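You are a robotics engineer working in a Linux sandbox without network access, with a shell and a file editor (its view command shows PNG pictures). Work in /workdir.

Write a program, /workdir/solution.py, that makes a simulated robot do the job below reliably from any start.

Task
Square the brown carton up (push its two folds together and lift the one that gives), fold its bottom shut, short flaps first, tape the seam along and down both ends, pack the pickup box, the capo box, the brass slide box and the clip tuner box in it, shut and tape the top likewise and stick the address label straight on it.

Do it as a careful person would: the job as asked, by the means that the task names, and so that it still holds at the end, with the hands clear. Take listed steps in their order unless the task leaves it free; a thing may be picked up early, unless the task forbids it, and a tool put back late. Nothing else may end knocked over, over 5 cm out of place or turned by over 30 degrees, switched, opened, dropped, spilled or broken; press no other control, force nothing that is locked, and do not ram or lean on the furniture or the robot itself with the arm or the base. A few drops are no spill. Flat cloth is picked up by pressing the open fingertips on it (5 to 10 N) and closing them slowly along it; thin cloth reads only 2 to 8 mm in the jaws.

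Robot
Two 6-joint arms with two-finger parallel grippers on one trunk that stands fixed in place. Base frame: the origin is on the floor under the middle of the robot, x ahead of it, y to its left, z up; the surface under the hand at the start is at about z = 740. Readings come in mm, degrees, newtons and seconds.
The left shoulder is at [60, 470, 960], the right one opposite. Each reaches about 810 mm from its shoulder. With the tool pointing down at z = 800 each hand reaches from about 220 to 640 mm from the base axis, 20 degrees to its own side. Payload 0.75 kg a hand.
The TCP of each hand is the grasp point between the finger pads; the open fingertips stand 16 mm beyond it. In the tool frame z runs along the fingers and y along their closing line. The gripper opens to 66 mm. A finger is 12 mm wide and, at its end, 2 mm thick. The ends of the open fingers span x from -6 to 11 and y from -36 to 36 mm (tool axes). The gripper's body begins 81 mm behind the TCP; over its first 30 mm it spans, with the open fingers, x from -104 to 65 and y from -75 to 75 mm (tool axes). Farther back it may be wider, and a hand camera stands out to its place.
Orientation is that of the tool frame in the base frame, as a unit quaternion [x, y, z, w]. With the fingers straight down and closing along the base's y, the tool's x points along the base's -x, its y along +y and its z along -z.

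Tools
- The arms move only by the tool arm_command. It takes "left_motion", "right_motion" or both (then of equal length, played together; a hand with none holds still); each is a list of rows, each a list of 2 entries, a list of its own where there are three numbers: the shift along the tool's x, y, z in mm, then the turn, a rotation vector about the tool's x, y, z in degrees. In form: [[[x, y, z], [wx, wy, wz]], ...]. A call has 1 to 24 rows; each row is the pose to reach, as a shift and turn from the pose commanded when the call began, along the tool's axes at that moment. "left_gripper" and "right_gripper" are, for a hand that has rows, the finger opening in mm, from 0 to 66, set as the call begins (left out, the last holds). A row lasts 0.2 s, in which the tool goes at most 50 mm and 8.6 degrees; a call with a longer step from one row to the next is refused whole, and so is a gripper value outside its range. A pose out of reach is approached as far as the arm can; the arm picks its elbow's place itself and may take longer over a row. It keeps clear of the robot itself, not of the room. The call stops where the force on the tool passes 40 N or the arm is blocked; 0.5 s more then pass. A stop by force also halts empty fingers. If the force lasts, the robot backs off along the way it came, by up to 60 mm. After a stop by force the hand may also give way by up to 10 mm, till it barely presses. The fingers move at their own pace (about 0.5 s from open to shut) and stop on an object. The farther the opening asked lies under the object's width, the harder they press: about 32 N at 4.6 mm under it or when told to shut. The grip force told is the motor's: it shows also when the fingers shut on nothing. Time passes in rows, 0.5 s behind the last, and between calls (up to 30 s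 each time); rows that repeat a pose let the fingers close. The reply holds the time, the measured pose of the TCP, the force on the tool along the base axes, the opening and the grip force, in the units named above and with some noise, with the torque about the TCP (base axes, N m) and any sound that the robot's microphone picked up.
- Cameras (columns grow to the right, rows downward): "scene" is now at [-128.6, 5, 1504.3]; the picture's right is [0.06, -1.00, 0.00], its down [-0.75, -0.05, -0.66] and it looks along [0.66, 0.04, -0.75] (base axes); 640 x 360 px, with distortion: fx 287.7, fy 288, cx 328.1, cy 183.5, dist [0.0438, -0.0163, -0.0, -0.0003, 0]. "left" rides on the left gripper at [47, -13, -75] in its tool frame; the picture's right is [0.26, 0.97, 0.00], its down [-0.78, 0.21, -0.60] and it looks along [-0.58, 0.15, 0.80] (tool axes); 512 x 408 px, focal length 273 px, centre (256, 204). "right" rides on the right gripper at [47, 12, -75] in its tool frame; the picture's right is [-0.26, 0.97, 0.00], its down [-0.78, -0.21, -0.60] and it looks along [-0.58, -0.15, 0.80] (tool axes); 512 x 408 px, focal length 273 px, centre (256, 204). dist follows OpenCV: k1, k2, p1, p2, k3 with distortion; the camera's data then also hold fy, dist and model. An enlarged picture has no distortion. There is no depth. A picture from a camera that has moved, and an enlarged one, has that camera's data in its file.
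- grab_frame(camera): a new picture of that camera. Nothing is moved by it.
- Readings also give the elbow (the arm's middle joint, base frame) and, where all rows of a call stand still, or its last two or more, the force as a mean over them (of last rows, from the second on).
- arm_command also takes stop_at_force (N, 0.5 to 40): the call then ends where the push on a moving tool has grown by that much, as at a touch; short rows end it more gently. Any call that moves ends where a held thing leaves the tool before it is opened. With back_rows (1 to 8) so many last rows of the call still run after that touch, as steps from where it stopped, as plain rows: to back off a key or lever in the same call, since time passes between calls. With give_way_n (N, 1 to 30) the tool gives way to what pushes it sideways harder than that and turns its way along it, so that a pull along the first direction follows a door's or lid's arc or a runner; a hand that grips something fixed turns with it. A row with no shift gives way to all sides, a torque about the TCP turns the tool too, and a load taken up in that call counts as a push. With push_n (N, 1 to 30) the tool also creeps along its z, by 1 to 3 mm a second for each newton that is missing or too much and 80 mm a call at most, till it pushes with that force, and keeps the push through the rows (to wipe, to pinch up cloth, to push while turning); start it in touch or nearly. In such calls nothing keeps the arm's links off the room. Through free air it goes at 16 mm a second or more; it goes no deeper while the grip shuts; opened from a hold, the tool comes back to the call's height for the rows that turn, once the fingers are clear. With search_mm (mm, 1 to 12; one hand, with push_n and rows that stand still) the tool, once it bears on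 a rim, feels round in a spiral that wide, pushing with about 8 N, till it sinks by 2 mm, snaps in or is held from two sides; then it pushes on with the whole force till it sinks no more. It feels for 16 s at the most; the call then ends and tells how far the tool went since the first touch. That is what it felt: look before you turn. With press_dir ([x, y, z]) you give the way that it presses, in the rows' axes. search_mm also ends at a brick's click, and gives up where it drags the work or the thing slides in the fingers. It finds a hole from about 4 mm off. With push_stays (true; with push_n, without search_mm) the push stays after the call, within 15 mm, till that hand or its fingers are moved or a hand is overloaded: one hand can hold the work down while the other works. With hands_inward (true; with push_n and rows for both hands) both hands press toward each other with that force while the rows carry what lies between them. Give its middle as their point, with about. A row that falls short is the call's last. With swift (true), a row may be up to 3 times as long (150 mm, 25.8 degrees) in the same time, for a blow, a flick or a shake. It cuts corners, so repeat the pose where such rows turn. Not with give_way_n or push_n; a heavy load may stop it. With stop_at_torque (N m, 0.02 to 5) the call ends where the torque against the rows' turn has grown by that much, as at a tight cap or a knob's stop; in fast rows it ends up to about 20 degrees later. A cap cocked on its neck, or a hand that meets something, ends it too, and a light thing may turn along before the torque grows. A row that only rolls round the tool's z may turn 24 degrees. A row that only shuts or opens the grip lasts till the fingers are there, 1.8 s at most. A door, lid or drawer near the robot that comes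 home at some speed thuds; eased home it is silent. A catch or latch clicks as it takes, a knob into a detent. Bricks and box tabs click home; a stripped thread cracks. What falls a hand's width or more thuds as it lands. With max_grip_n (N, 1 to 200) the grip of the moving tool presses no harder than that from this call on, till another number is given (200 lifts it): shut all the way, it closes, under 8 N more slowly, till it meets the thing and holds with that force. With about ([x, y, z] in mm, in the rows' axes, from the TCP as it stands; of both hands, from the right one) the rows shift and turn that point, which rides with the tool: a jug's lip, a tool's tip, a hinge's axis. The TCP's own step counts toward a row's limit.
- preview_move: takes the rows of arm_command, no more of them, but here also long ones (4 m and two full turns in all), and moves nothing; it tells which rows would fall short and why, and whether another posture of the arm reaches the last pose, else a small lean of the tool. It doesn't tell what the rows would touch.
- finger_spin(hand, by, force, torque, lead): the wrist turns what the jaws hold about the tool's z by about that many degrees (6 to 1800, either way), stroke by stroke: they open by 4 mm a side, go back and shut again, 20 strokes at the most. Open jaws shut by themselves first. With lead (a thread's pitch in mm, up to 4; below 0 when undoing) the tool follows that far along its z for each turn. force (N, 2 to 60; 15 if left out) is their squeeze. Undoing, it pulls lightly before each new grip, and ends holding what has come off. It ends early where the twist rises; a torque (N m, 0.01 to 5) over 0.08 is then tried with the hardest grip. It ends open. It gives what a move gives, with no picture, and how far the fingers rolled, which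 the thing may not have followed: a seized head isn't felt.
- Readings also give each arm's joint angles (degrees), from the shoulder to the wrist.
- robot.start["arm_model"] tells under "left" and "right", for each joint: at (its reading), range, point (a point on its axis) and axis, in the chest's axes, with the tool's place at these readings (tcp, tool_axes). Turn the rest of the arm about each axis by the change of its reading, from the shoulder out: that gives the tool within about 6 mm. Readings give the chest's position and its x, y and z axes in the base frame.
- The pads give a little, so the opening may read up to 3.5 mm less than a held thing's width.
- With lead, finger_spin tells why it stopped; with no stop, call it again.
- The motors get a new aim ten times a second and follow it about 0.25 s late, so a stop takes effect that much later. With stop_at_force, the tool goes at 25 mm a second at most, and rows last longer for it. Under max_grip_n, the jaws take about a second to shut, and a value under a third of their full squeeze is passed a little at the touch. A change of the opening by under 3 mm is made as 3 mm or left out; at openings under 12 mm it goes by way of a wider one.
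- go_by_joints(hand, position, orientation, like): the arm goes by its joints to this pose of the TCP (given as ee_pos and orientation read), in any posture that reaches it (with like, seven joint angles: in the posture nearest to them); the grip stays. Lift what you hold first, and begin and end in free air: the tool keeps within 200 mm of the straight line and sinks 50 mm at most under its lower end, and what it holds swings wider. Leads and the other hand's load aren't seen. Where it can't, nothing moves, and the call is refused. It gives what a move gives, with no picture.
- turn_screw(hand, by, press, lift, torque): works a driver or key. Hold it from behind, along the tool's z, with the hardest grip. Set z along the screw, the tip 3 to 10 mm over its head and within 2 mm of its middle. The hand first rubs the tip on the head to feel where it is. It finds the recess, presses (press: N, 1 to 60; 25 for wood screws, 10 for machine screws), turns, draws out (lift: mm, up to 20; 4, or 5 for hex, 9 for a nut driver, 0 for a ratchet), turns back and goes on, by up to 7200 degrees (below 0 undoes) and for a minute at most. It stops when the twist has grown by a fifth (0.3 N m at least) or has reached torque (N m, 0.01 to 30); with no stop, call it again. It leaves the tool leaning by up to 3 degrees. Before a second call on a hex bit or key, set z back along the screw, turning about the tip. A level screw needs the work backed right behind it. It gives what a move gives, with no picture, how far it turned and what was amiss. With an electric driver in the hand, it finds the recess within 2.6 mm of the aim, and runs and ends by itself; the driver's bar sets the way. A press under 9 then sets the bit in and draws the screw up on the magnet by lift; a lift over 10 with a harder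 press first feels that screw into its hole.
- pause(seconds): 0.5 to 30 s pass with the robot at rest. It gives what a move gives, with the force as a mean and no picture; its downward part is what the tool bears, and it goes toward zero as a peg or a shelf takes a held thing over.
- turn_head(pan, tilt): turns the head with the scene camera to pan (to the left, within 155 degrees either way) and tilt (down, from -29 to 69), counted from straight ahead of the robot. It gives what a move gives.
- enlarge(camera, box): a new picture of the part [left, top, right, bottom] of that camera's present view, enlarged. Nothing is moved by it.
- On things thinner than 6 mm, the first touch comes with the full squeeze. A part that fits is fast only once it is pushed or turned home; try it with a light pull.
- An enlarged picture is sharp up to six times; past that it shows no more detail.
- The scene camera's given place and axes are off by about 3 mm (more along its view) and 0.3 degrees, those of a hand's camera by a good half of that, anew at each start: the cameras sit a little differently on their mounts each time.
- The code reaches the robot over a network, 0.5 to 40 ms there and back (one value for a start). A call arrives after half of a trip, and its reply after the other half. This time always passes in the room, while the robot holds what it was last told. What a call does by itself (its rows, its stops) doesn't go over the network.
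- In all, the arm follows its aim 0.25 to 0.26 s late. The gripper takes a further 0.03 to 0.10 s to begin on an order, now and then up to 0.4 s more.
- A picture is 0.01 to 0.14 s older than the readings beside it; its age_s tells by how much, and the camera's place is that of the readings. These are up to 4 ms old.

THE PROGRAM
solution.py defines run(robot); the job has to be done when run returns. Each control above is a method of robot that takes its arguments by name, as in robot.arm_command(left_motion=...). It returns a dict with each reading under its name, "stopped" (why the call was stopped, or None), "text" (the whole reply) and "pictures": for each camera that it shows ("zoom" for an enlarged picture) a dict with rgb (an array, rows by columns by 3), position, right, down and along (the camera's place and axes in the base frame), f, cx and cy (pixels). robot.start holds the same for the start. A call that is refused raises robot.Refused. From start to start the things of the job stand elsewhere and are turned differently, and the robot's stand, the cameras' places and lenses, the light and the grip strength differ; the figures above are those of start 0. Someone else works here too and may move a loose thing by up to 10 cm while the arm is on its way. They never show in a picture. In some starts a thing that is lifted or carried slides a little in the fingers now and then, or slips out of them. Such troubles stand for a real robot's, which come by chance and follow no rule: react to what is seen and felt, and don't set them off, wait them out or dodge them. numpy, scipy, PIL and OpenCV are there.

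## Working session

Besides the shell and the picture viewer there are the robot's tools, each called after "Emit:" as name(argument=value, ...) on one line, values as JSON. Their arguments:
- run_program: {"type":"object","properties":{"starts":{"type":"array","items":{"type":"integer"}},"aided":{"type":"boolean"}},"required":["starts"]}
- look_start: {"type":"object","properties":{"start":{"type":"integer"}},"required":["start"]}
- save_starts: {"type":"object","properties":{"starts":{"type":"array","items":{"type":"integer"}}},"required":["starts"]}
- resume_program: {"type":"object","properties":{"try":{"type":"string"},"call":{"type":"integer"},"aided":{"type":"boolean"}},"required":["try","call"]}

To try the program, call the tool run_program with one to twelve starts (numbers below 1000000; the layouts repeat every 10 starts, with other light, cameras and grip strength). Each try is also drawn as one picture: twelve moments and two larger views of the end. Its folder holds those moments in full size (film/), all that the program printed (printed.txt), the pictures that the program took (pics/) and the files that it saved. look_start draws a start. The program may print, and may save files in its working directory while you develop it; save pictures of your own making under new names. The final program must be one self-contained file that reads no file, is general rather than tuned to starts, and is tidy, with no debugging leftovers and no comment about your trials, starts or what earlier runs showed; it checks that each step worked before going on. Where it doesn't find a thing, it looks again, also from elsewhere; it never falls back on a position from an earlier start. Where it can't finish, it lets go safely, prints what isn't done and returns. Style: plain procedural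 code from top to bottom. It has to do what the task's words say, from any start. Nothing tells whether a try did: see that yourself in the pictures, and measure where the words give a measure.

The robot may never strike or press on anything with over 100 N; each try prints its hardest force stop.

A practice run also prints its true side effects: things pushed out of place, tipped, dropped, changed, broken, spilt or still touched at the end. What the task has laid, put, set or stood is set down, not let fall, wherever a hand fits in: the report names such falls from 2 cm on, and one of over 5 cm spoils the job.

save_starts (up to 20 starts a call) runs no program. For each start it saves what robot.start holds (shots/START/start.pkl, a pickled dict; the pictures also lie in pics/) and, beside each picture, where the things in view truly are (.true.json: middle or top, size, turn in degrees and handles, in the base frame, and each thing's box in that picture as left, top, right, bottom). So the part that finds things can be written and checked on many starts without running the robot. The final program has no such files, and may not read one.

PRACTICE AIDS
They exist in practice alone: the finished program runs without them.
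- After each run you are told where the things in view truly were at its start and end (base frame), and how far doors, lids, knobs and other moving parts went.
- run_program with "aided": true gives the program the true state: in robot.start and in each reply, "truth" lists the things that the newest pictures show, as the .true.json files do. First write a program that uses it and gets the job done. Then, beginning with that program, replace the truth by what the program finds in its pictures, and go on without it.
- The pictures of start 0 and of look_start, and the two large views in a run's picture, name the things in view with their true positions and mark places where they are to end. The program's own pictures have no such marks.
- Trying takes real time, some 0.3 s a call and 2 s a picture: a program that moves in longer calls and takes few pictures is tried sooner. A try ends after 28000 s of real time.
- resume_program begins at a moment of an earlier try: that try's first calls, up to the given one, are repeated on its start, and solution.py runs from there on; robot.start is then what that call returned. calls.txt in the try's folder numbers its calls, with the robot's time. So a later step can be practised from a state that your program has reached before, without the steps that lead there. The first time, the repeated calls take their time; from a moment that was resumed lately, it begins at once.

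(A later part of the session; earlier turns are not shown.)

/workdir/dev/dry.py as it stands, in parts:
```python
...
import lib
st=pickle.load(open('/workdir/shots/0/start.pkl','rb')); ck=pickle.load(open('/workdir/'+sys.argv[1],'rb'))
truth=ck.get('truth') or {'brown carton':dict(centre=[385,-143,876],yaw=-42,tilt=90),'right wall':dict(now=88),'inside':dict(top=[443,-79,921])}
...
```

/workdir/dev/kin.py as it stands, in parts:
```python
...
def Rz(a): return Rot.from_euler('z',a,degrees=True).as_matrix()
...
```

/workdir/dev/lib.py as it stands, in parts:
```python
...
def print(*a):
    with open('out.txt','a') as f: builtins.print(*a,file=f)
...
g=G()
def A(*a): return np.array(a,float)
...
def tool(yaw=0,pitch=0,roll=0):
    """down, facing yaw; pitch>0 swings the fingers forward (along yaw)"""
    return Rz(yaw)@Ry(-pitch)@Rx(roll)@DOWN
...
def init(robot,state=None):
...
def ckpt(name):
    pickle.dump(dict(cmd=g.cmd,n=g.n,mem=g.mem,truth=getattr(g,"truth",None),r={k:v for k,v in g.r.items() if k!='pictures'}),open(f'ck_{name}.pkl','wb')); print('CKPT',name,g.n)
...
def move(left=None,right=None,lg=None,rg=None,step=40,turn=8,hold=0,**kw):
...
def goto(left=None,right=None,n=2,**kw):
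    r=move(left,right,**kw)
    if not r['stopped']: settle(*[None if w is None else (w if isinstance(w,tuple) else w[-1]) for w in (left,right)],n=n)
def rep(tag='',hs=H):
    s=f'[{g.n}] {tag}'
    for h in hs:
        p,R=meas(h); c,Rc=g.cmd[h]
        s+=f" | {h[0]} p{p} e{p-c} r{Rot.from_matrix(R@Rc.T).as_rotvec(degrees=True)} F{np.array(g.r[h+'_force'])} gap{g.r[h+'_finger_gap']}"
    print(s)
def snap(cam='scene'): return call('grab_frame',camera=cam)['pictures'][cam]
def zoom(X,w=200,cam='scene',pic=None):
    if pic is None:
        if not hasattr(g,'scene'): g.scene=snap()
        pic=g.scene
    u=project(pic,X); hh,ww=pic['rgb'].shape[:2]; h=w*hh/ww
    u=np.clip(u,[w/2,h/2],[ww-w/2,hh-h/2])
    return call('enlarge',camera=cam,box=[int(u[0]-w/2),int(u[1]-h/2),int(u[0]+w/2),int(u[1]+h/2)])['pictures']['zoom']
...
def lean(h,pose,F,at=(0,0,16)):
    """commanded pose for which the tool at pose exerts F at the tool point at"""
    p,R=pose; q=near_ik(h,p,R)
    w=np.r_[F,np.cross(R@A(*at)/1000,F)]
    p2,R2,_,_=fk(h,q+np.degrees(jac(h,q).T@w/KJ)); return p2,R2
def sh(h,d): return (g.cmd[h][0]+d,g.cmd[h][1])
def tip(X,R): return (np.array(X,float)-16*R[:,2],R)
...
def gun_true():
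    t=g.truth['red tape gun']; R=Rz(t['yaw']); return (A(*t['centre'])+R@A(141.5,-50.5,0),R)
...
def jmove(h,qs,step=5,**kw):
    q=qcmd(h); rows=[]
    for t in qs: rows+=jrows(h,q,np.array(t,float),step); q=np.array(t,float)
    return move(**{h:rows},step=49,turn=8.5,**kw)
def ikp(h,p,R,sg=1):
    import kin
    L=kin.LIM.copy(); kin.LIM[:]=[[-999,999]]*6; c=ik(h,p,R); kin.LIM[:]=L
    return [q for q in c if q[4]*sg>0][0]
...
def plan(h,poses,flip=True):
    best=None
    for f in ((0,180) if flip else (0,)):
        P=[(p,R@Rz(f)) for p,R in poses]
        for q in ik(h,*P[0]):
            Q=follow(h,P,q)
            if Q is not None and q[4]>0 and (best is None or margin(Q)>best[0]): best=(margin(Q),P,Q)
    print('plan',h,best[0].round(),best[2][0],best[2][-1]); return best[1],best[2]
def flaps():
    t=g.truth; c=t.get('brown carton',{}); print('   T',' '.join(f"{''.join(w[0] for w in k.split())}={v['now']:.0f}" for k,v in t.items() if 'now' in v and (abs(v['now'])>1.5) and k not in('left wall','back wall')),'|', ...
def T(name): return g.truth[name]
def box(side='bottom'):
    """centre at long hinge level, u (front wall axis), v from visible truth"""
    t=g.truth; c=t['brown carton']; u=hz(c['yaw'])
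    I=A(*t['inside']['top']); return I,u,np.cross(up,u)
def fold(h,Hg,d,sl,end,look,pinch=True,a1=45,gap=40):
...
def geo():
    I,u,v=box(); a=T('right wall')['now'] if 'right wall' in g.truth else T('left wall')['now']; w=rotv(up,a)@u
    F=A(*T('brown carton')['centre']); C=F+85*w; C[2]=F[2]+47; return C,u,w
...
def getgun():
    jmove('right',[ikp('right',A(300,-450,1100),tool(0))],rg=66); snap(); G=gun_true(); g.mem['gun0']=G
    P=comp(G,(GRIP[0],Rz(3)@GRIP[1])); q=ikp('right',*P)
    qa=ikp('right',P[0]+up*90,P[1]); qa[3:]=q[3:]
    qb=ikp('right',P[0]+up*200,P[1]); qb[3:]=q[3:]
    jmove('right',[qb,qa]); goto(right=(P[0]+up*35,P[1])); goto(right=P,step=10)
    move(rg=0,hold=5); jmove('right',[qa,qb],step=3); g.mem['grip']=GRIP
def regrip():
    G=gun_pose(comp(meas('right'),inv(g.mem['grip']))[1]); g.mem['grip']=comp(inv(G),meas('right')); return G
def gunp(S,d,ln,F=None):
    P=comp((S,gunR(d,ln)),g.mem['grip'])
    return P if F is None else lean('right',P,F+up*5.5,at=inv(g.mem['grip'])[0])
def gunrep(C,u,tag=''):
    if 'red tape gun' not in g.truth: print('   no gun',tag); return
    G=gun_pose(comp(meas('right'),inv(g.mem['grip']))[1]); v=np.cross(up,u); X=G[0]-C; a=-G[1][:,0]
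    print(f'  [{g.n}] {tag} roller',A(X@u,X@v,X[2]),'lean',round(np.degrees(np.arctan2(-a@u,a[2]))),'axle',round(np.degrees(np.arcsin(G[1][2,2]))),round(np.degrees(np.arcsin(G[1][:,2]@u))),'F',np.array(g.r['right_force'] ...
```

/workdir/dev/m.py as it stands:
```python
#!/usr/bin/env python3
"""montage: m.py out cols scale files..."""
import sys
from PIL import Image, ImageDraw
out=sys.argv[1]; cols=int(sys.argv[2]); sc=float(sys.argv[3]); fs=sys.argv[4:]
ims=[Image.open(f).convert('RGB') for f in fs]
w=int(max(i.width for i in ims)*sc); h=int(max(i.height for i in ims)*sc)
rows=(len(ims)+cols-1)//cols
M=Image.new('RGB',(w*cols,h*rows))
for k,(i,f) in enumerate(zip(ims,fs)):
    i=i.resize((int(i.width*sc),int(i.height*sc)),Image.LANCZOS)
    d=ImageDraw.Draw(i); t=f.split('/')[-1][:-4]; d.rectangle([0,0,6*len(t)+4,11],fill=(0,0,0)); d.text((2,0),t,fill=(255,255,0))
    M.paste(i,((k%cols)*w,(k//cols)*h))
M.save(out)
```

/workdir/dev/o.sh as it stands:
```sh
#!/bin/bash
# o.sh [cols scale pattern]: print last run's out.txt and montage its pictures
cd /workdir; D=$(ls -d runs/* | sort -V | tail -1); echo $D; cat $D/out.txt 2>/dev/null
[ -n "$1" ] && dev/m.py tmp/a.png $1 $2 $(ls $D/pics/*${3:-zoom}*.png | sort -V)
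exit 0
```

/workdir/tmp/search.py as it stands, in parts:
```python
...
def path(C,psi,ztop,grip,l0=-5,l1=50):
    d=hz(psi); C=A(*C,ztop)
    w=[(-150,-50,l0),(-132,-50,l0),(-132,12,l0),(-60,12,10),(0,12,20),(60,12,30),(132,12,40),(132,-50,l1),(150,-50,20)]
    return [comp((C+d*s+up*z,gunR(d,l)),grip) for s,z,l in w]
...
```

View /workdir/tmp/a.png

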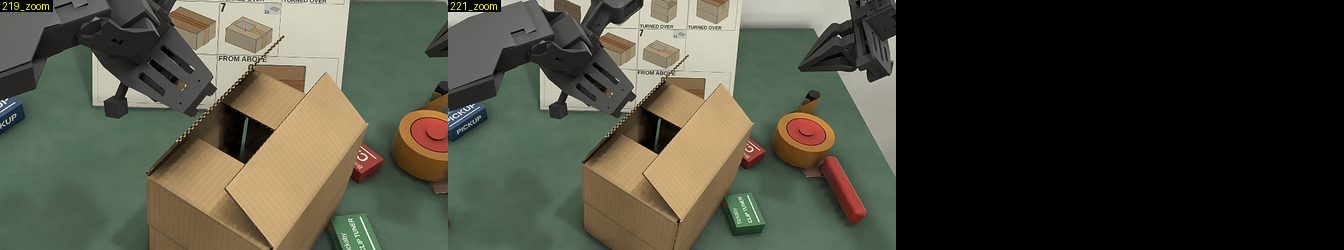

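```bash
cd /workdir; python3 - <<'EOF'
s=open('dev/lib.py').read()
s=s.replace("I=A(*t['inside']['top']); return I,u,np.cross(up,u)","return None,u,np.cross(up,u)")
s=s.replace("""a=T('right wall')['now'] if 'right wall' in g.truth else T('left wall')['now']""","""a=g.truth.get('right wall',g.truth.get('left wall',{'now':88}))['now']""")
open('dev/lib.py','w').write(s)
EOF
```

```text
(no output)
```

Emit:
resume_program(try="042_start0", call=176, aided=true)

```text
start 0: the program crashed; ended at 230 s after 18 calls; force stops 0; side effects: parcel front bottom is still touched; parcel back bottom is still touched; picture: runs/044_start0/film.png
truly, at the start (base frame, mm): brown carton middle [452.0, 88.0, 742.0], turned -81.0 degrees; pickup box middle [623.0, 274.0, 758.0], turned -42.0 degrees; brown carton inside top [408.0, 81.0, 828.0], turned -81.0 degrees; capo box middle [549.0, -303.0, 753.0], turned 36.0 degrees; brass slide box middle [365.0, 306.0, 757.0], turned -17.0 degrees; clip tuner box middle [388.0, -270.0, 755.0], turned 7.0 degrees; address label middle [459.0, 448.0, 815.0], turned -105.0 degrees; brown carton back bottom flap middle [385.0, -94.0, 752.0], turned to 0.0 degrees (shut 90.0, open 0.0); brown carton left bottom flap middle [358.0, 109.0, 749.0], turned to 0.0 degrees (shut 90.0, open 0.0); brown carton front bottom flap middle [359.0, 74.0, 742.0], turned to 0.0 degrees (shut 90.0, open 0.0); brown carton left wall middle [447.0, 123.0, 749.0], turned to 2.0 degrees (shut 90.0, open 0.0); brown carton back wall middle [477.0, -80.0, 752.0], turned to 178.0 degrees (shut 90.0, open 0.0); label feeder middle [484.0, 441.0, 777.0], turned -105.0 degrees; brown carton left top flap middle [536.0, 136.0, 749.0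], turned to 0.0 degrees (shut 90.0, open 0.0); brown carton front top flap middle [545.0, 102.0, 742.0], turned to 0.0 degrees (shut 90.0, open 0.0); brown carton back top flap middle [570.0, -66.0, 752.0], turned to 0.0 degrees (shut 90.0, open 0.0)
truly, at the end (base frame, mm): brown carton middle [339.0, -231.0, 876.0], turned -32.0 degrees; pickup box middle [623.0, 274.0, 758.0], turned -42.0 degrees; brown carton inside top [384.0, -157.0, 921.0], turned -32.0 degrees; capo box middle [549.0, -303.0, 753.0], turned 36.0 degrees; brass slide box middle [353.0, 288.0, 757.0], turned -40.0 degrees; clip tuner box middle [366.0, -301.0, 755.0], turned -11.0 degrees; address label middle [459.0, 448.0, 815.0], turned -105.0 degrees; brown carton left bottom flap middle [318.0, -116.0, 924.0], turned to 89.0 degrees (shut 90.0, open 0.0); brown carton front bottom flap middle [360.0, -195.0, 938.0], turned to 75.8 degrees (shut 90.0, open 0.0); brown carton left wall middle [281.0, -93.0, 876.0], turned to 89.5 degrees (shut 90.0, open 0.0); brown carton back bottom flap middle [419.0, -103.0, 963.0], turned to 32.5 degrees (shut 90.0, open 0.0); brown carton back wall middle [431.0, -84.0, 876.0], turned to 90.5 degrees (shut 90.0, open 0.0); brown carton right bottom flap middle [452.0, -198.0, 924.0], turned to 88.8 degrees (shut 90.0, open 0.0); brown carton left top flap middle [281.0, -93.0, 786.0], turned to 0.0 degrees (shut 90.0, open 0.0); brown carton front top flap middle [338.0, -232.0, 783.0], turned to -0.8 degrees (shut 90.0, open 0.0); brown carton back top flap middle [429.0, -86.0, 783.0], turned to 3.5 degrees (shut 90.0, open 0.0)
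truly, parts that move: brown carton back bottom flap turns from 90 (shut) to 0 (open) degrees: 0 at the start, 0 to 48.2 on the way, 32.5 at the end; brown carton left bottom flap turns from 90 (shut) to 0 (open) degrees: 0 at the start, 0 to 89 on the way, 89 at the end; brown carton front bottom flap turns from 90 (shut) to 0 (open) degrees: 0 at the start, 0 to 75.8 on the way, 75.8 at the end; brown carton left wall turns from 90 (shut) to 0 (open) degrees: 2 at the start, 2 to 89.5 on the way, 89.5 at the end; brown carton back wall turns from 90 (shut) to 0 (open) degrees: 178 at the start, 90.5 to 178 on the way, 90.5 at the end; brown carton left top flap turns from 90 (shut) to 0 (open) degrees: 0 at the start, 0 to 0 on the way, 0 at the end; brown carton front top flap turns from 90 (shut) to 0 (open) degrees: 0 at the start, -0.8 to 1.8 on the way, -0.8 at the end; brown carton back top flap turns from 90 (shut) to 0 (open) degrees: 0 at the start, -7.1 to 3.5 on the way, 3.5 at the end
Traceback (most recent call last):
  File "solution.py", line 12, in run
    getgun(); look(); ckpt('gun')
    ~~~~~~^^
  File "/workdir/dev/lib.py", line 276, in getgun
    jmove('right',[ikp('right',A(300,-450,1100),tool(0))],rg=66); snap(); G=gun_true(); g.mem['gun0']=G
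                                                                            ~~~~~~~~^^
  File "/workdir/dev/lib.py", line 146, in gun_true
    t=g.truth['red tape gun']; R=Rz(t['yaw']); return (A(*t['centre'])+R@A(141.5,-50.5,0),R)
      ~~~~~~~^^^^^^^^^^^^^^^^
KeyError: 'red tape gun'
```

```bash
cd /workdir; dev/o.sh 3 0.7 | cut -c1-250
```

```text
runs/044_start0
   T bbf=27 lbf=89 rbf=88 fbf=52 rw=88 | [348.0, -197.0, 876.0] -37.0 90
plan left 12.0 [ 68.8  39.9  52.4 -58.8  74.1  23.4] [ 67.5  39.4  62.3 -33.6  49.5  43.2]
[182] ready | l p[ 425.5  -22.6 1033.3] e[ -0.8  -7.6 -16.6] r[ 1.8  0.7 -0.3] F[  3.9 -14.7   1.7] gap0.0
[184] 90 | l p[385.2 -81.  954.9] e[13.6 -3.1 18.5] r[-0.9 -2.4  0.5] F[ 1.5 -2.6 14.2] gap0.0
   T bbf=28 fbf=49 rbf=87 lbf=88 rw=90 ftf=2 | [336.0, -242.0, 876.0] -30.0 90
plan left 2.0 [ 75.5  46.3  32.2 -28.6  73.3  46.8] [ 75.5  44.9  52.  -33.   57.4  57.2]
[191]  | l p[ 303.  -132.1  955.5] e[ 2.  -9.1 25.3] r[-2.1 -2.3 -1. ] F[ 0.  -5.  16.3] gap65.1
   T lbf=89 fbf=75 bbf=32 rbf=89 rw=90 | [338.0, -231.0, 876.0] -32.0 90
CKPT shut 192
```

View /workdir/tmp/a.png

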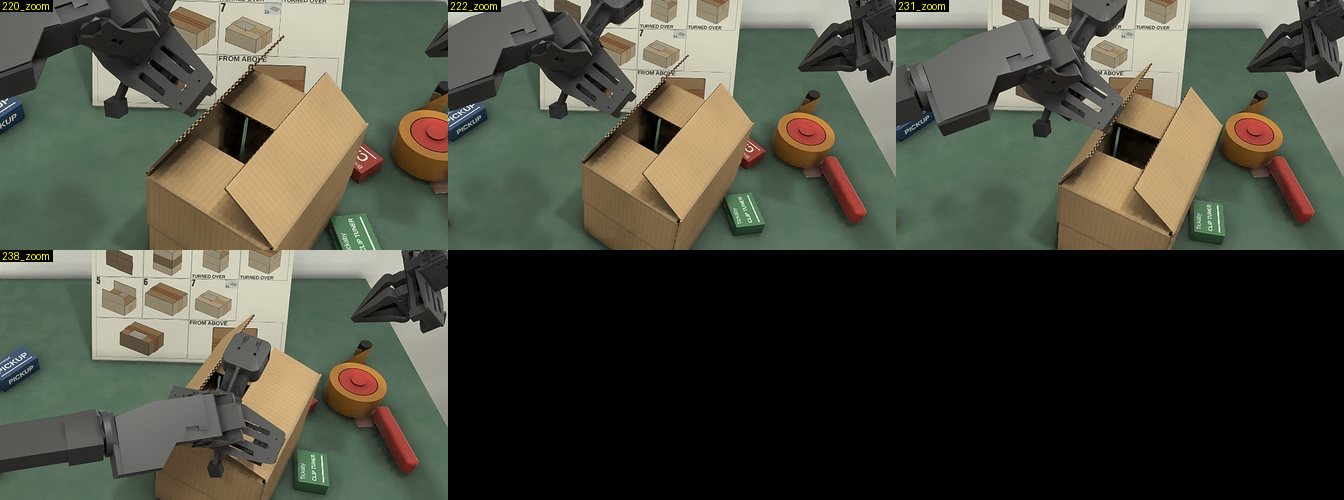

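```bash
cd /workdir; cat >> dev/lib.py <<'EOF'
def reach(h,poses,gap,high=60):
    """go over the first pose and settle there; returns the offset to add to later poses"""
    P,Q=plan(h,poses,flip=False)
    jmove(h,[ikp(h,P[0][0]+up*high,P[0][1]),Q[0]],**{h[0]+'g':gap}); goto(**{h:P[0]})
    return g.cmd[h][0]-P[0][0]-3*up
def arcpt(Hg,d,a,rho): return Hg+rho*(up*np.cos(np.radians(a))+d*np.sin(np.radians(a)))
EOF
sed -i "s/jmove('right',\[ikp('right',A(300,-450,1100),tool(0))\],rg=66); snap(); G=gun_true()/jmove('right',[ikp('right',A(250,-550,1100),tool(0))],rg=66); snap('right'); G=gun_true() if 'red tape gun' in g.truth else (snap(),gun_true())[1]/" dev/lib.py
cat > solution.py <<'EOF'
import sys; sys.path.insert(0,'/workdir/dev')
from lib import *
def look(): zoom(A(430,-140,940),260); flaps()
def run(robot):
    init(robot,'/workdir/runs/042_start0/ck_long.pkl'); look()
    C,u,v=geo(); yaw=T('brown carton')['yaw']; C[2]=930
    move(left=sh('left',-u*80+up*60))
    R=tool(yaw+115,35); P=[tip(arcpt(C-85*v+70*u,v,a,62),R) for a in range(30,91,10)]
    off=reach('right',P,0)
    move(right=[lean('right',(p+off,R),-up*8*i/6) for i,(p,R) in enumerate(P)],step=8,hold=1); rep('front',['right']); look()
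    C,u,v=geo(); yaw=T('brown carton')['yaw']; C[2]=930
    R=tool(yaw,45); P=[tip(arcpt(C+85*v-60*u,-v,a,60)-25*v,R) for a in range(10,91,10)]
    off=reach('left',[(P[0][0]+up*50,R)]+P,50)
    W=[lean('left',(p+off,R),-up*9*i/8) for i,(p,R) in enumerate(P)]
    for w in (W[:3],W[3:6],W[6:]): move(left=w,step=8,hold=1); rep('back',['left']); look()
    move(right=[sh('right',up*50),sh('right',up*120-v*100)],left=sh('left',-up*6)); rep(); look(); ckpt('shut')
    getgun(); look(); ckpt('gun')
    C,u,v=geo(); C[2]=928; g.mem['C']=(C,u)
    S=C+u*(122+12+25)-up*50
    P,Q=plan('right',[gunp(S+up*60+u*20,-u,0),gunp(S,-u,-10)],flip=False)
    jmove('right',[Q[0]]); goto(right=P[1]); look(); regrip(); gunrep(C,u); goto(right=gunp(S,-u,-10)); look(); gunrep(C,u); ckpt('start')
EOF
python3 dev/dry.py runs/042_start0/ck_long.pkl
```

```text
plan right 48.0 [ 21.6   3.6 104.9  35.2  55.9 -72.5] [ 23.9  12.2 104.3  38.6  48.2 -76.5]
plan left 36.0 [ 65.   24.7  68.3 -26.2  48.6  38.6] [ 70.   34.1  73.8 -38.2  38.6  56.3]
plan right 41.0 [ 12.4  14.5  70.9  34.2  59.4 -48.9] [  9.   19.7  76.6  44.8  58.4 -55.2]
dry ok
```

Emit:
resume_program(try="042_start0", call=176, aided=true)

```text
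start 0: the program crashed; ended at 229 s after 24 calls; force stops 0; side effects: parcel back bottom is still touched; parcel front bottom is still touched; picture: runs/045_start0/film.png
truly, at the start (base frame, mm): brown carton middle [452.0, 88.0, 742.0], turned -81.0 degrees; pickup box middle [623.0, 274.0, 758.0], turned -42.0 degrees; brown carton inside top [408.0, 81.0, 828.0], turned -81.0 degrees; capo box middle [549.0, -303.0, 753.0], turned 36.0 degrees; brass slide box middle [365.0, 306.0, 757.0], turned -17.0 degrees; clip tuner box middle [388.0, -270.0, 755.0], turned 7.0 degrees; address label middle [459.0, 448.0, 815.0], turned -105.0 degrees; brown carton back bottom flap middle [385.0, -94.0, 752.0], turned to 0.0 degrees (shut 90.0, open 0.0); brown carton left bottom flap middle [358.0, 109.0, 749.0], turned to 0.0 degrees (shut 90.0, open 0.0); brown carton front bottom flap middle [359.0, 74.0, 742.0], turned to 0.0 degrees (shut 90.0, open 0.0); brown carton left wall middle [447.0, 123.0, 749.0], turned to 2.0 degrees (shut 90.0, open 0.0); brown carton back wall middle [477.0, -80.0, 752.0], turned to 178.0 degrees (shut 90.0, open 0.0); label feeder middle [484.0, 441.0, 777.0], turned -105.0 degrees; brown carton left top flap middle [536.0, 136.0, 749.0], turned to 0.0 degrees (shut 90.0, open 0.0); brown carton front top flap middle [545.0, 102.0, 742.0], turned to 0.0 degrees (shut 90.0, open 0.0); brown carton back top flap middle [570.0, -66.0, 752.0], turned to 0.0 degrees (shut 90.0, open 0.0)
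truly, at the end (base frame, mm): brown carton middle [351.0, -190.0, 876.0], turned -37.0 degrees; pickup box middle [623.0, 274.0, 758.0], turned -42.0 degrees; brown carton inside top [404.0, -121.0, 921.0], turned -37.0 degrees; capo box middle [549.0, -303.0, 753.0], turned 36.0 degrees; brass slide box middle [353.0, 288.0, 757.0], turned -40.0 degrees; clip tuner box middle [382.0, -276.0, 755.0], turned 8.0 degrees; brown carton left bottom flap middle [343.0, -76.0, 923.0], turned to 89.7 degrees (shut 90.0, open 0.0); brown carton back bottom flap middle [435.0, -90.0, 927.0], turned to 90.0 degrees (shut 90.0, open 0.0); brown carton left wall middle [310.0, -49.0, 876.0], turned to 87.9 degrees (shut 90.0, open 0.0); brown carton front bottom flap middle [377.0, -156.0, 927.0], turned to 89.9 degrees (shut 90.0, open 0.0); brown carton right bottom flap middle [470.0, -170.0, 923.0], turned to 89.7 degrees (shut 90.0, open 0.0); brown carton left top flap middle [310.0, -49.0, 786.0], turned to 0.0 degrees (shut 90.0, open 0.0); brown carton front top flap middle [350.0, -192.0, 783.0], turned to -1.9 degrees (shut 90.0, open 0.0); brown carton right wall middle [503.0, -197.0, 876.0], turned to 87.9 degrees (shut 90.0, open 0.0); brown carton right top flap middle [503.0, -198.0, 786.0], turned to -0.0 degrees (shut 90.0, open 0.0); carton leaflet middle [753.0, -104.0, 873.0], turned -92.0 degrees
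truly, parts that move: brown carton back bottom flap turns from 90 (shut) to 0 (open) degrees: 0 at the start, 0 to 90 on the way, 90 at the end; brown carton left bottom flap turns from 90 (shut) to 0 (open) degrees: 0 at the start, 0 to 90 on the way, 89.7 at the end; brown carton front bottom flap turns from 90 (shut) to 0 (open) degrees: 0 at the start, 0 to 90.3 on the way, 89.9 at the end; brown carton left wall turns from 90 (shut) to 0 (open) degrees: 2 at the start, 2 to 88 on the way, 87.9 at the end; brown carton back wall turns from 90 (shut) to 0 (open) degrees: 178 at the start, 92 to 178 on the way, 92 at the end; brown carton left top flap turns from 90 (shut) to 0 (open) degrees: 0 at the start, 0 to 0 on the way, 0 at the end; brown carton front top flap turns from 90 (shut) to 0 (open) degrees: 0 at the start, -8.4 to 2.1 on the way, -1.9 at the end; brown carton back top flap turns from 90 (shut) to 0 (open) degrees: 0 at the start, 0 to 4.3 on the way, 4.3 at the end
Traceback (most recent call last):
  File "solution.py", line 17, in run
    getgun(); look(); ckpt('gun')
    ~~~~~~^^
  File "/workdir/dev/lib.py", line 276, in getgun
    jmove('right',[ikp('right',A(250,-550,1100),tool(0))],rg=66); snap('right'); G=gun_true() if 'red tape gun' in g.truth else (snap(),gun_true())[1]; g.mem['gun0']=G
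                                                                                                                                        ~~~~~~~~^^
  File "/workdir/dev/lib.py", line 146, in gun_true
    t=g.truth['red tape gun']; R=Rz(t['yaw']); return (A(*t['centre'])+R@A(141.5,-50.5,0),R)
      ~~~~~~~^^^^^^^^^^^^^^^^
KeyError: 'red tape gun'
```

```bash
cd /workdir; dev/o.sh 3 0.7 | cut -c1-250
```

```text
runs/045_start0
   T bbf=27 lbf=89 rbf=88 fbf=52 rw=88 | [348.0, -197.0, 876.0] -37.0 90
plan right 48.0 [ 21.6   3.6 104.9  35.2  55.9 -72.5] [ 23.9  12.2 104.3  38.6  48.2 -76.5]
[184] front | r p[ 445.  -197.7  949.2] e[ 7.1  2.7 27.5] r[ 2.8 -2.9 -0.8] F[-1.3 -2.6 19. ] gap0.0
   T rbf=90 fbf=90 rw=88 bbf=27 lbf=90 ftf=-8 | [358.0, -185.0, 876.0] -37.0 90
plan left 37.0 [ 63.2  23.3  70.5 -25.3  47.1  37. ] [ 68.5  32.6  76.5 -38.1  36.8  55.5]
[190] back | l p[374.4 -43.8 992.7] e[ 4.5  2.6 -8.1] r[0.9 0.2 0.2] F[-3.2  9.2 -1.6] gap50.2
   T rbf=90 fbf=90 lbf=90 bbf=27 rw=88 ftf=-8 | [358.0, -184.0, 876.0] -37.0 90
[192] back | l p[366.2 -58.7 978.2] e[11.   3.1  7.4] r[-0.  -1.   0.4] F[-2.7  4.8  5.8] gap50.5
   T rbf=90 lbf=90 fbf=90 bbf=50 rw=88 ftf=-8 | [358.0, -184.0, 876.0] -37.0 90
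[194] back | l p[361.4 -67.7 945.6] e[12.2 -2.2 12.4] r[-0.8 -1.4  0.1] F[ 2.2 -2.7  7.6] gap50.2
   T lbf=90 rbf=90 fbf=90 bbf=89 rw=88 | [358.0, -184.0, 876.0] -37.0 90
[196]  | l p[355.  -73.3 945.6] e[ 5.8 -7.8 18.4] r[-1.5 -1.7 -0.7] F[ 1.1 -4.5 13. ] gap49.9 | r p[ 374.3 -278.4 1041.7] e[-0.6 -0.3  0. ] r[ 0.9 -0.5  0.1] F[6.1 3.1 1.8] gap0.0
   T lbf=90 bbf=90 fbf=90 rbf=90 btf=4 ftf=-2 | [351.0, -190.0, 876.0] -37.0 90
CKPT shut 197
```

View /workdir/tmp/a.png

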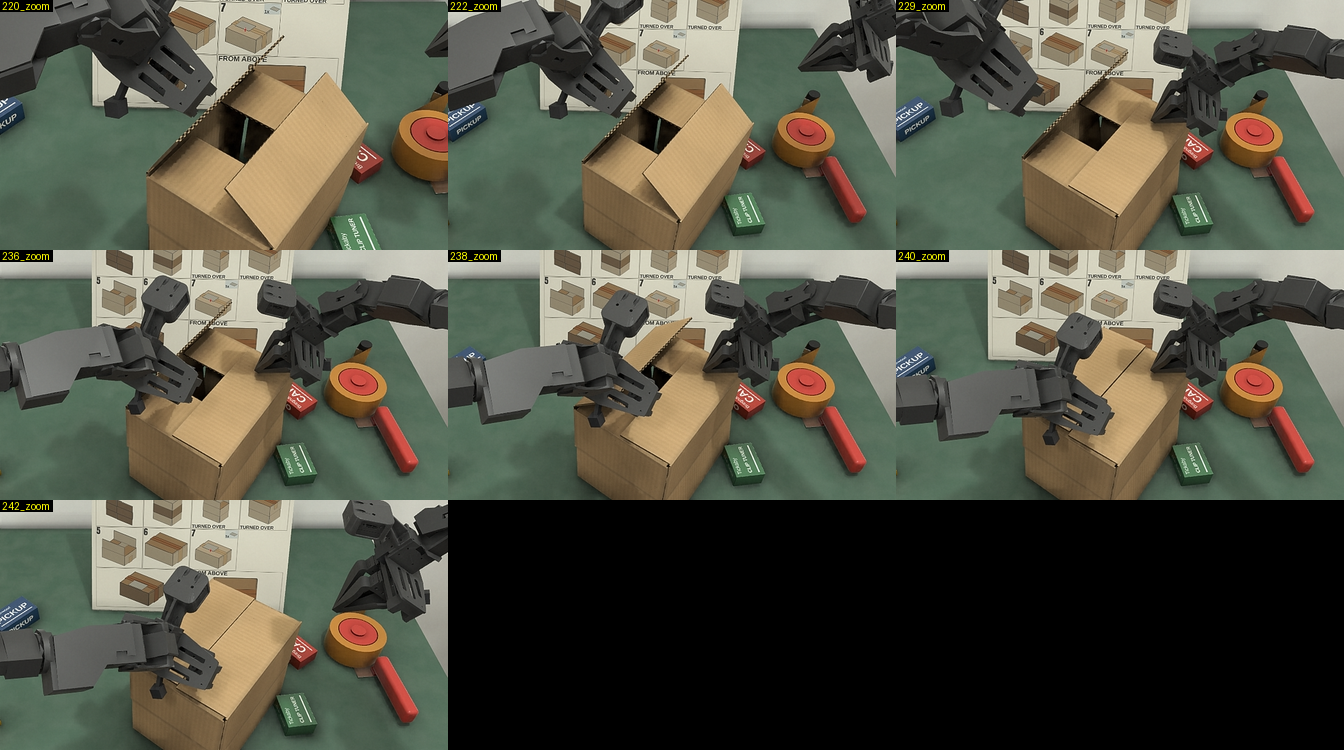

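```bash
cd /workdir; cp solution.py dev/exp_shut.py
python3 - <<'EOF'
import re
s=open('dev/lib.py').read()
a=s.index("    jmove('right',[ikp('right',A(250,-550,1100)"); b=s.index("\n",a)
s=s[:a]+"    zoom(A(540,-420,770),100); G=gun_true(); g.mem['gun0']=G; jmove('right',[ikp('right',A(300,-450,1100),tool(0))],rg=66)"+s[b:]
open('dev/lib.py','w').write(s)
EOF
cat > solution.py <<'EOF'
import sys; sys.path.insert(0,'/workdir/dev')
from lib import *
def look(): zoom(A(430,-140,940),260); flaps()
def run(robot):
    init(robot,'/workdir/runs/045_start0/ck_shut.pkl'); look()
    C,u,v=geo(); C[2]=928; g.mem['C']=(C,u)
    getgun(); look(); ckpt('gun')
    S=C+u*(122+12+25)-up*50
    P,Q=plan('right',[gunp(S+up*60+u*20,-u,0),gunp(S,-u,-10)],flip=False)
    jmove('right',[Q[0]]); goto(right=P[1]); look(); regrip(); gunrep(C,u); goto(right=gunp(S,-u,-10)); look(); gunrep(C,u); ckpt('start')
EOF
python3 dev/dry.py runs/045_start0/ck_shut.pkl
```

```text
plan right 40.0 [ 13.2  15.4  69.5  33.6  59.4 -47.8] [  9.8  20.6  75.3  44.3  58.2 -54.1]
dry ok
```

Emit:
resume_program(try="045_start0", call=197, aided=true)

```text
start 0: the program crashed; ended at 226 s after 3 calls; force stops 0; side effects: parcel back bottom is still touched; parcel front bottom is still touched; picture: runs/046_start0/film.png
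truly, at the start (base frame, mm): brown carton middle [452.0, 88.0, 742.0], turned -81.0 degrees; pickup box middle [623.0, 274.0, 758.0], turned -42.0 degrees; brown carton inside top [408.0, 81.0, 828.0], turned -81.0 degrees; capo box middle [549.0, -303.0, 753.0], turned 36.0 degrees; brass slide box middle [365.0, 306.0, 757.0], turned -17.0 degrees; clip tuner box middle [388.0, -270.0, 755.0], turned 7.0 degrees; address label middle [459.0, 448.0, 815.0], turned -105.0 degrees; brown carton back bottom flap middle [385.0, -94.0, 752.0], turned to 0.0 degrees (shut 90.0, open 0.0); brown carton left bottom flap middle [358.0, 109.0, 749.0], turned to 0.0 degrees (shut 90.0, open 0.0); brown carton front bottom flap middle [359.0, 74.0, 742.0], turned to 0.0 degrees (shut 90.0, open 0.0); brown carton left wall middle [447.0, 123.0, 749.0], turned to 2.0 degrees (shut 90.0, open 0.0); brown carton back wall middle [477.0, -80.0, 752.0], turned to 178.0 degrees (shut 90.0, open 0.0); label feeder middle [484.0, 441.0, 777.0], turned -105.0 degrees; brown carton left top flap middle [536.0, 136.0, 749.0], turned to 0.0 degrees (shut 90.0, open 0.0); brown carton front top flap middle [545.0, 102.0, 742.0], turned to 0.0 degrees (shut 90.0, open 0.0); brown carton back top flap middle [570.0, -66.0, 752.0], turned to 0.0 degrees (shut 90.0, open 0.0)
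truly, at the end (base frame, mm): brown carton middle [351.0, -190.0, 876.0], turned -37.0 degrees; pickup box middle [623.0, 274.0, 758.0], turned -42.0 degrees; brown carton inside top [404.0, -121.0, 921.0], turned -37.0 degrees; capo box middle [549.0, -303.0, 753.0], turned 36.0 degrees; brass slide box middle [353.0, 288.0, 757.0], turned -40.0 degrees; clip tuner box middle [382.0, -276.0, 755.0], turned 8.0 degrees; brown carton left bottom flap middle [343.0, -76.0, 923.0], turned to 89.7 degrees (shut 90.0, open 0.0); brown carton back bottom flap middle [435.0, -90.0, 927.0], turned to 90.0 degrees (shut 90.0, open 0.0); brown carton left wall middle [310.0, -49.0, 876.0], turned to 88.0 degrees (shut 90.0, open 0.0); brown carton front bottom flap middle [378.0, -156.0, 927.0], turned to 89.9 degrees (shut 90.0, open 0.0); brown carton right bottom flap middle [470.0, -170.0, 923.0], turned to 89.7 degrees (shut 90.0, open 0.0); brown carton left top flap middle [310.0, -49.0, 786.0], turned to 0.0 degrees (shut 90.0, open 0.0); brown carton front top flap middle [350.0, -192.0, 783.0], turned to -1.9 degrees (shut 90.0, open 0.0); brown carton right wall middle [503.0, -197.0, 876.0], turned to 88.0 degrees (shut 90.0, open 0.0); brown carton right top flap middle [503.0, -198.0, 786.0], turned to -0.0 degrees (shut 90.0, open 0.0); red tape gun middle [516.0, -443.0, 769.0], turned 5.0 degrees
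truly, parts that move: brown carton back bottom flap turns from 90 (shut) to 0 (open) degrees: 0 at the start, 0 to 90 on the way, 90 at the end; brown carton left bottom flap turns from 90 (shut) to 0 (open) degrees: 0 at the start, 0 to 90 on the way, 89.7 at the end; brown carton front bottom flap turns from 90 (shut) to 0 (open) degrees: 0 at the start, 0 to 90.3 on the way, 89.9 at the end; brown carton left wall turns from 90 (shut) to 0 (open) degrees: 2 at the start, 2 to 88 on the way, 88 at the end; brown carton back wall turns from 90 (shut) to 0 (open) degrees: 178 at the start, 92 to 178 on the way, 92 at the end; brown carton left top flap turns from 90 (shut) to 0 (open) degrees: 0 at the start, 0 to 0 on the way, 0 at the end; brown carton front top flap turns from 90 (shut) to 0 (open) degrees: 0 at the start, -8.4 to 2.1 on the way, -1.9 at the end; brown carton back top flap turns from 90 (shut) to 0 (open) degrees: 0 at the start, 0 to 4.3 on the way, 4.3 at the end
Traceback (most recent call last):
  File "solution.py", line 7, in run
    getgun(); look(); ckpt('gun')
    ~~~~~~^^
  File "/workdir/dev/lib.py", line 276, in getgun
    zoom(A(540,-420,770),100); G=gun_true(); g.mem['gun0']=G; jmove('right',[ikp('right',A(300,-450,1100),tool(0))],rg=66)
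                                 ~~~~~~~~^^
  File "/workdir/dev/lib.py", line 146, in gun_true
    t=g.truth['red tape gun']; R=Rz(t['yaw']); return (A(*t['centre'])+R@A(141.5,-50.5,0),R)
      ~~~~~~~^^^^^^^^^^^^^^^^
KeyError: 'red tape gun'
```

```bash
cd /workdir; dev/o.sh 3 0.7 | cut -c1-250
```

```text
runs/046_start0
   T lbf=90 bbf=90 fbf=90 rbf=90 ftf=-2 rw=88 | [351.0, -190.0, 876.0] -37.0 90
```

View /workdir/tmp/a.png

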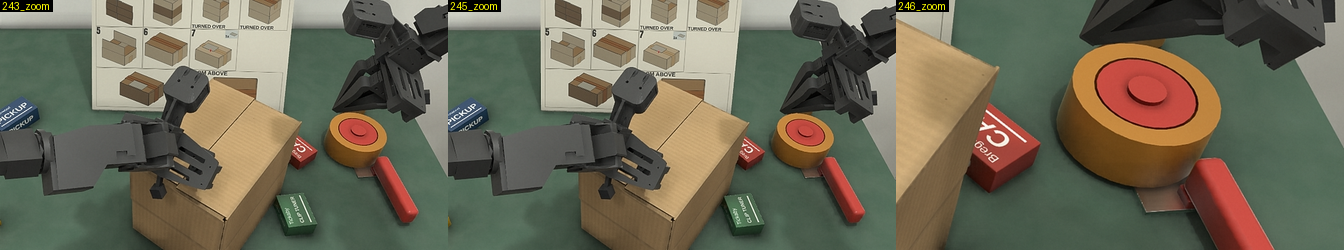

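```bash
cd /workdir; python3 - <<'EOF'
import pickle
s=open('dev/lib.py').read()
s=s.replace("zoom(A(540,-420,770),100); G=gun_true(); g.mem['gun0']=G;","G=(A(516,-443,769)+Rz(5)@A(141.5,-50.5,0),Rz(5)); g.mem['gun0']=G;")
s=s.replace("def regrip():\n","def regrip():\n    if 'red tape gun' not in g.truth: snap()\n    if 'red tape gun' not in g.truth: print('no gun',list(g.truth)); return\n")
open('dev/lib.py','w').write(s)
d=pickle.load(open('shots/0/start.pkl','rb')); print(d.keys())
import json,glob
for f in glob.glob('shots/0/pics/*.true.json'):
    t=json.load(open(f)); print(f,[x for x in (t if isinstance(t,list) else t['things']) if 'gun' in x['name']])
EOF
ls runs/046_start0 runs/046_start0/pics | tail -20
```

```text
dict_keys(['stopped', 'text', 'time_s', 'left_ee_pos', 'left_orientation', 'left_force', 'left_ft_torque', 'left_finger_gap', 'left_gripper_force', 'left_joint angles', 'left_elbow', 'right_ee_pos', 'right_orientation', 'right_force', 'right_ft_torque', 'right_finger_gap', 'right_gripper_force', 'right_joint angles', 'right_elbow', 'chest position', 'chest axes', 'head pan, tilt', 'pictures', 'arm_model'])
shots/0/pics/000_scene.true.json []
shots/0/pics/000_right.true.json []
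shots/0/pics/000_left.true.json []
runs/046_start0:
calls.txt
film
film.png
out.txt
pics
printed.txt
solution.py

runs/046_start0/pics:
243_zoom.json
243_zoom.png
244_scene.json
244_scene.png
245_zoom.json
245_zoom.png
246_zoom.json
246_zoom.png
```

Emit:
resume_program(try="045_start0", call=197, aided=true)

```text
start 0: the program ran to its end; ended at 262 s after 24 calls; force stops 0; side effects: parcel back bottom is still touched; parcel front bottom is still touched; parcel gun is still touched; picture: runs/047_start0/film.png
truly, at the start (base frame, mm): brown carton middle [452.0, 88.0, 742.0], turned -81.0 degrees; pickup box middle [623.0, 274.0, 758.0], turned -42.0 degrees; brown carton inside top [408.0, 81.0, 828.0], turned -81.0 degrees; capo box middle [549.0, -303.0, 753.0], turned 36.0 degrees; brass slide box middle [365.0, 306.0, 757.0], turned -17.0 degrees; clip tuner box middle [388.0, -270.0, 755.0], turned 7.0 degrees; address label middle [459.0, 448.0, 815.0], turned -105.0 degrees; brown carton back bottom flap middle [385.0, -94.0, 752.0], turned to 0.0 degrees (shut 90.0, open 0.0); brown carton left bottom flap middle [358.0, 109.0, 749.0], turned to 0.0 degrees (shut 90.0, open 0.0); brown carton front bottom flap middle [359.0, 74.0, 742.0], turned to 0.0 degrees (shut 90.0, open 0.0); brown carton left wall middle [447.0, 123.0, 749.0], turned to 2.0 degrees (shut 90.0, open 0.0); brown carton back wall middle [477.0, -80.0, 752.0], turned to 178.0 degrees (shut 90.0, open 0.0); label feeder middle [484.0, 441.0, 777.0], turned -105.0 degrees; brown carton left top flap middle [536.0, 136.0, 749.0], turned to 0.0 degrees (shut 90.0, open 0.0); brown carton front top flap middle [545.0, 102.0, 742.0], turned to 0.0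 degrees (shut 90.0, open 0.0); brown carton back top flap middle [570.0, -66.0, 752.0], turned to 0.0 degrees (shut 90.0, open 0.0)
truly, at the end (base frame, mm): brown carton middle [351.0, -190.0, 876.0], turned -37.0 degrees; pickup box middle [623.0, 274.0, 758.0], turned -42.0 degrees; brown carton inside top [404.0, -121.0, 921.0], turned -37.0 degrees; capo box middle [549.0, -303.0, 753.0], turned 36.0 degrees; brass slide box middle [353.0, 288.0, 757.0], turned -40.0 degrees; clip tuner box middle [382.0, -276.0, 755.0], turned 8.0 degrees; address label middle [459.0, 448.0, 815.0], turned -105.0 degrees; brown carton left bottom flap middle [343.0, -76.0, 923.0], turned to 90.0 degrees (shut 90.0, open 0.0); brown carton back bottom flap middle [435.0, -90.0, 927.0], turned to 90.3 degrees (shut 90.0, open 0.0); red tape gun middle [594.0, -266.0, 1009.0], turned 139.0 degrees; brown carton left wall middle [310.0, -49.0, 876.0], turned to 88.0 degrees (shut 90.0, open 0.0); brown carton front bottom flap middle [377.0, -156.0, 927.0], turned to 90.0 degrees (shut 90.0, open 0.0); brown carton right bottom flap middle [469.0, -170.0, 923.0], turned to 90.0 degrees (shut 90.0, open 0.0); brown carton left top flap middle [310.0, -49.0, 786.0], turned to 0.0 degrees (shut 90.0, open 0.0); brown carton front top flap middle [350.0, -191.0, 783.0], turned to -1.8 degrees (shut 90.0, open 0.0); brown carton right wall middle [503.0, -197.0, 876.0], turned to 88.0 degrees (shut 90.0, open 0.0)
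truly, parts that move: brown carton back bottom flap turns from 90 (shut) to 0 (open) degrees: 0 at the start, 0 to 90.3 on the way, 90.3 at the end; brown carton left bottom flap turns from 90 (shut) to 0 (open) degrees: 0 at the start, 0 to 90 on the way, 90 at the end; brown carton front bottom flap turns from 90 (shut) to 0 (open) degrees: 0 at the start, 0 to 90 on the way, 90 at the end; brown carton left wall turns from 90 (shut) to 0 (open) degrees: 2 at the start, 2 to 88 on the way, 88 at the end; brown carton back wall turns from 90 (shut) to 0 (open) degrees: 178 at the start, 178 to 178 on the way, 178 at the end; brown carton left top flap turns from 90 (shut) to 0 (open) degrees: 0 at the start, 0 to 0 on the way, 0 at the end; brown carton front top flap turns from 90 (shut) to 0 (open) degrees: 0 at the start, -1.9 to 0 on the way, -1.8 at the end; brown carton back top flap turns from 90 (shut) to 0 (open) degrees: 0 at the start, 0 to 0 on the way, 0 at the end
```

```bash
cd /workdir; dev/o.sh 3 0.7 | cut -c1-250
```

```text
runs/047_start0
   T lbf=90 bbf=90 fbf=90 rbf=90 ftf=-2 rw=88 | [351.0, -190.0, 876.0] -37.0 90
   T lbf=90 bbf=90 fbf=90 rbf=90 ftf=-2 rw=88 | [351.0, -190.0, 876.0] -37.0 90
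CKPT gun 211
plan right 40.0 [ 13.2  15.4  69.5  33.6  59.4 -47.8] [  9.8  20.6  75.3  44.3  58.2 -54.1]
   T lbf=90 bbf=90 fbf=90 rbf=90 rw=88 ftf=-2 | [351.0, -190.0, 876.0] -37.0 90
  [217]  roller [168.3  -2.  -71.4] lean -5 axle -2 3 F [-11.3  -2.1  -8.1]
   T lbf=90 bbf=90 fbf=90 rbf=90 ftf=-2 rw=88 | [351.0, -190.0, 876.0] -37.0 90
  [221]  roller [161.3   4.8 -48.8] lean -11 axle 0 -3 F [-1.3 -0.4 -3.6]
CKPT start 221
```

View /workdir/tmp/a.png

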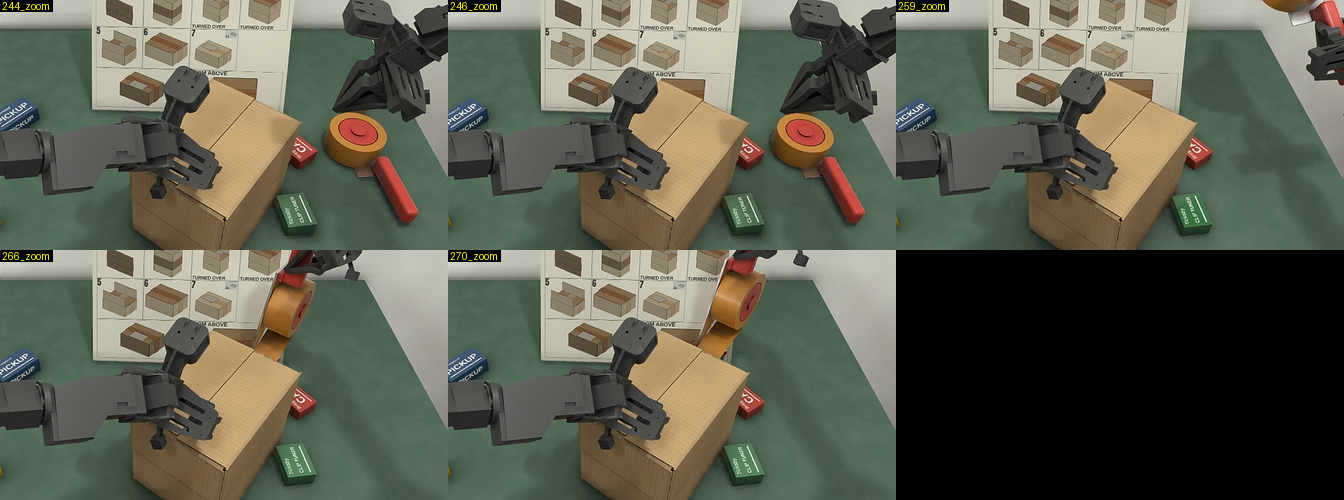

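```bash
cd /workdir; cat > solution.py <<'EOF'
import sys; sys.path.insert(0,'/workdir/dev')
from lib import *
def look(tag=''):
    zoom(A(480,-170,930),150); gunrep(C,u,tag); flaps(); print('      ',[k for k in g.truth if 'flap' not in k and 'wall' not in k])
def run(robot):
    global C,u
    init(robot,'/workdir/runs/047_start0/ck_start.pkl'); C,u=g.mem['C']; v=np.cross(up,u); look(); snap('right')
    off=g.cmd['right'][0]-gunp(C+u*159-up*50,-u,-10,0*u)[0]; print('off',off)
    def P(x,z,ln,F): p,R=gunp(C+u*x+up*z,-u,ln,F); return (p+off,R)
    move(right=P(134,-50,-10,-6*u),step=8,hold=2); look('touch'); snap('right')
    move(right=P(134,-10,-10,-6*u),step=8,hold=1); look('up'); snap('right')
    move(right=[P(122+12*np.cos(a),12*np.sin(a),-10+np.degrees(a)/2,-6*(u*np.cos(a)+up*np.sin(a))) for a in np.radians([0,30,60,90])],step=8,turn=4,hold=1); look('edge'); snap('right')
    move(right=P(70,12,35,-6*up),step=8,hold=1); look('top'); snap('right'); ckpt('top')
EOF
python3 dev/dry.py runs/047_start0/ck_start.pkl
```

```text
dry ok
```

Emit:
resume_program(try="047_start0", call=221, aided=true)

```text
start 0: the program ran to its end; ended at 274 s after 15 calls; force stops 0; side effects: parcel back bottom is still touched; parcel front bottom is still touched; parcel gun is still touched; picture: runs/048_start0/film.png
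truly, at the start (base frame, mm): brown carton middle [452.0, 88.0, 742.0], turned -81.0 degrees; pickup box middle [623.0, 274.0, 758.0], turned -42.0 degrees; brown carton inside top [408.0, 81.0, 828.0], turned -81.0 degrees; capo box middle [549.0, -303.0, 753.0], turned 36.0 degrees; brass slide box middle [365.0, 306.0, 757.0], turned -17.0 degrees; clip tuner box middle [388.0, -270.0, 755.0], turned 7.0 degrees; address label middle [459.0, 448.0, 815.0], turned -105.0 degrees; brown carton back bottom flap middle [385.0, -94.0, 752.0], turned to 0.0 degrees (shut 90.0, open 0.0); brown carton left bottom flap middle [358.0, 109.0, 749.0], turned to 0.0 degrees (shut 90.0, open 0.0); brown carton front bottom flap middle [359.0, 74.0, 742.0], turned to 0.0 degrees (shut 90.0, open 0.0); brown carton left wall middle [447.0, 123.0, 749.0], turned to 2.0 degrees (shut 90.0, open 0.0); brown carton back wall middle [477.0, -80.0, 752.0], turned to 178.0 degrees (shut 90.0, open 0.0); label feeder middle [484.0, 441.0, 777.0], turned -105.0 degrees; brown carton left top flap middle [536.0, 136.0, 749.0], turned to 0.0 degrees (shut 90.0, open 0.0); brown carton front top flap middle [545.0, 102.0, 742.0], turned to 0.0 degrees (shut 90.0, open 0.0); brown carton back top flap middle [570.0, -66.0, 752.0], turned to 0.0 degrees (shut 90.0, open 0.0)
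truly, at the end (base frame, mm): brown carton middle [351.0, -190.0, 876.0], turned -38.0 degrees; pickup box middle [623.0, 274.0, 758.0], turned -42.0 degrees; brown carton inside top [404.0, -121.0, 921.0], turned -38.0 degrees; capo box middle [549.0, -303.0, 753.0], turned 36.0 degrees; brass slide box middle [353.0, 288.0, 757.0], turned -40.0 degrees; clip tuner box middle [382.0, -276.0, 755.0], turned 8.0 degrees; brown carton left bottom flap middle [343.0, -76.0, 923.0], turned to 90.0 degrees (shut 90.0, open 0.0); brown carton back bottom flap middle [435.0, -90.0, 927.0], turned to 90.3 degrees (shut 90.0, open 0.0); red tape gun middle [431.0, -134.0, 1086.0], turned -29.0 degrees; brown carton left wall middle [309.0, -49.0, 876.0], turned to 88.0 degrees (shut 90.0, open 0.0); brown carton front bottom flap middle [377.0, -156.0, 927.0], turned to 90.0 degrees (shut 90.0, open 0.0); brown carton right bottom flap middle [469.0, -170.0, 923.0], turned to 90.0 degrees (shut 90.0, open 0.0); brown carton left top flap middle [309.0, -49.0, 786.0], turned to 0.0 degrees (shut 90.0, open 0.0); brown carton front top flap middle [350.0, -191.0, 783.0], turned to -1.6 degrees (shut 90.0, open 0.0); brown carton right wall middle [503.0, -197.0, 876.0], turned to 88.0 degrees (shut 90.0, open 0.0); brown carton right top flap middle [503.0, -198.0, 786.0], turned to -0.0 degrees (shut 90.0, open 0.0)
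truly, parts that move: brown carton back bottom flap turns from 90 (shut) to 0 (open) degrees: 0 at the start, 0 to 90.3 on the way, 90.3 at the end; brown carton left bottom flap turns from 90 (shut) to 0 (open) degrees: 0 at the start, 0 to 90 on the way, 90 at the end; brown carton front bottom flap turns from 90 (shut) to 0 (open) degrees: 0 at the start, 0 to 90.1 on the way, 90 at the end; brown carton left wall turns from 90 (shut) to 0 (open) degrees: 2 at the start, 2 to 88 on the way, 88 at the end; brown carton back wall turns from 90 (shut) to 0 (open) degrees: 178 at the start, 92 to 178 on the way, 92 at the end; brown carton left top flap turns from 90 (shut) to 0 (open) degrees: 0 at the start, 0 to 0 on the way, 0 at the end; brown carton front top flap turns from 90 (shut) to 0 (open) degrees: 0 at the start, -1.9 to 0 on the way, -1.6 at the end; brown carton back top flap turns from 90 (shut) to 0 (open) degrees: 0 at the start, 0 to 0 on the way, 0 at the end
```

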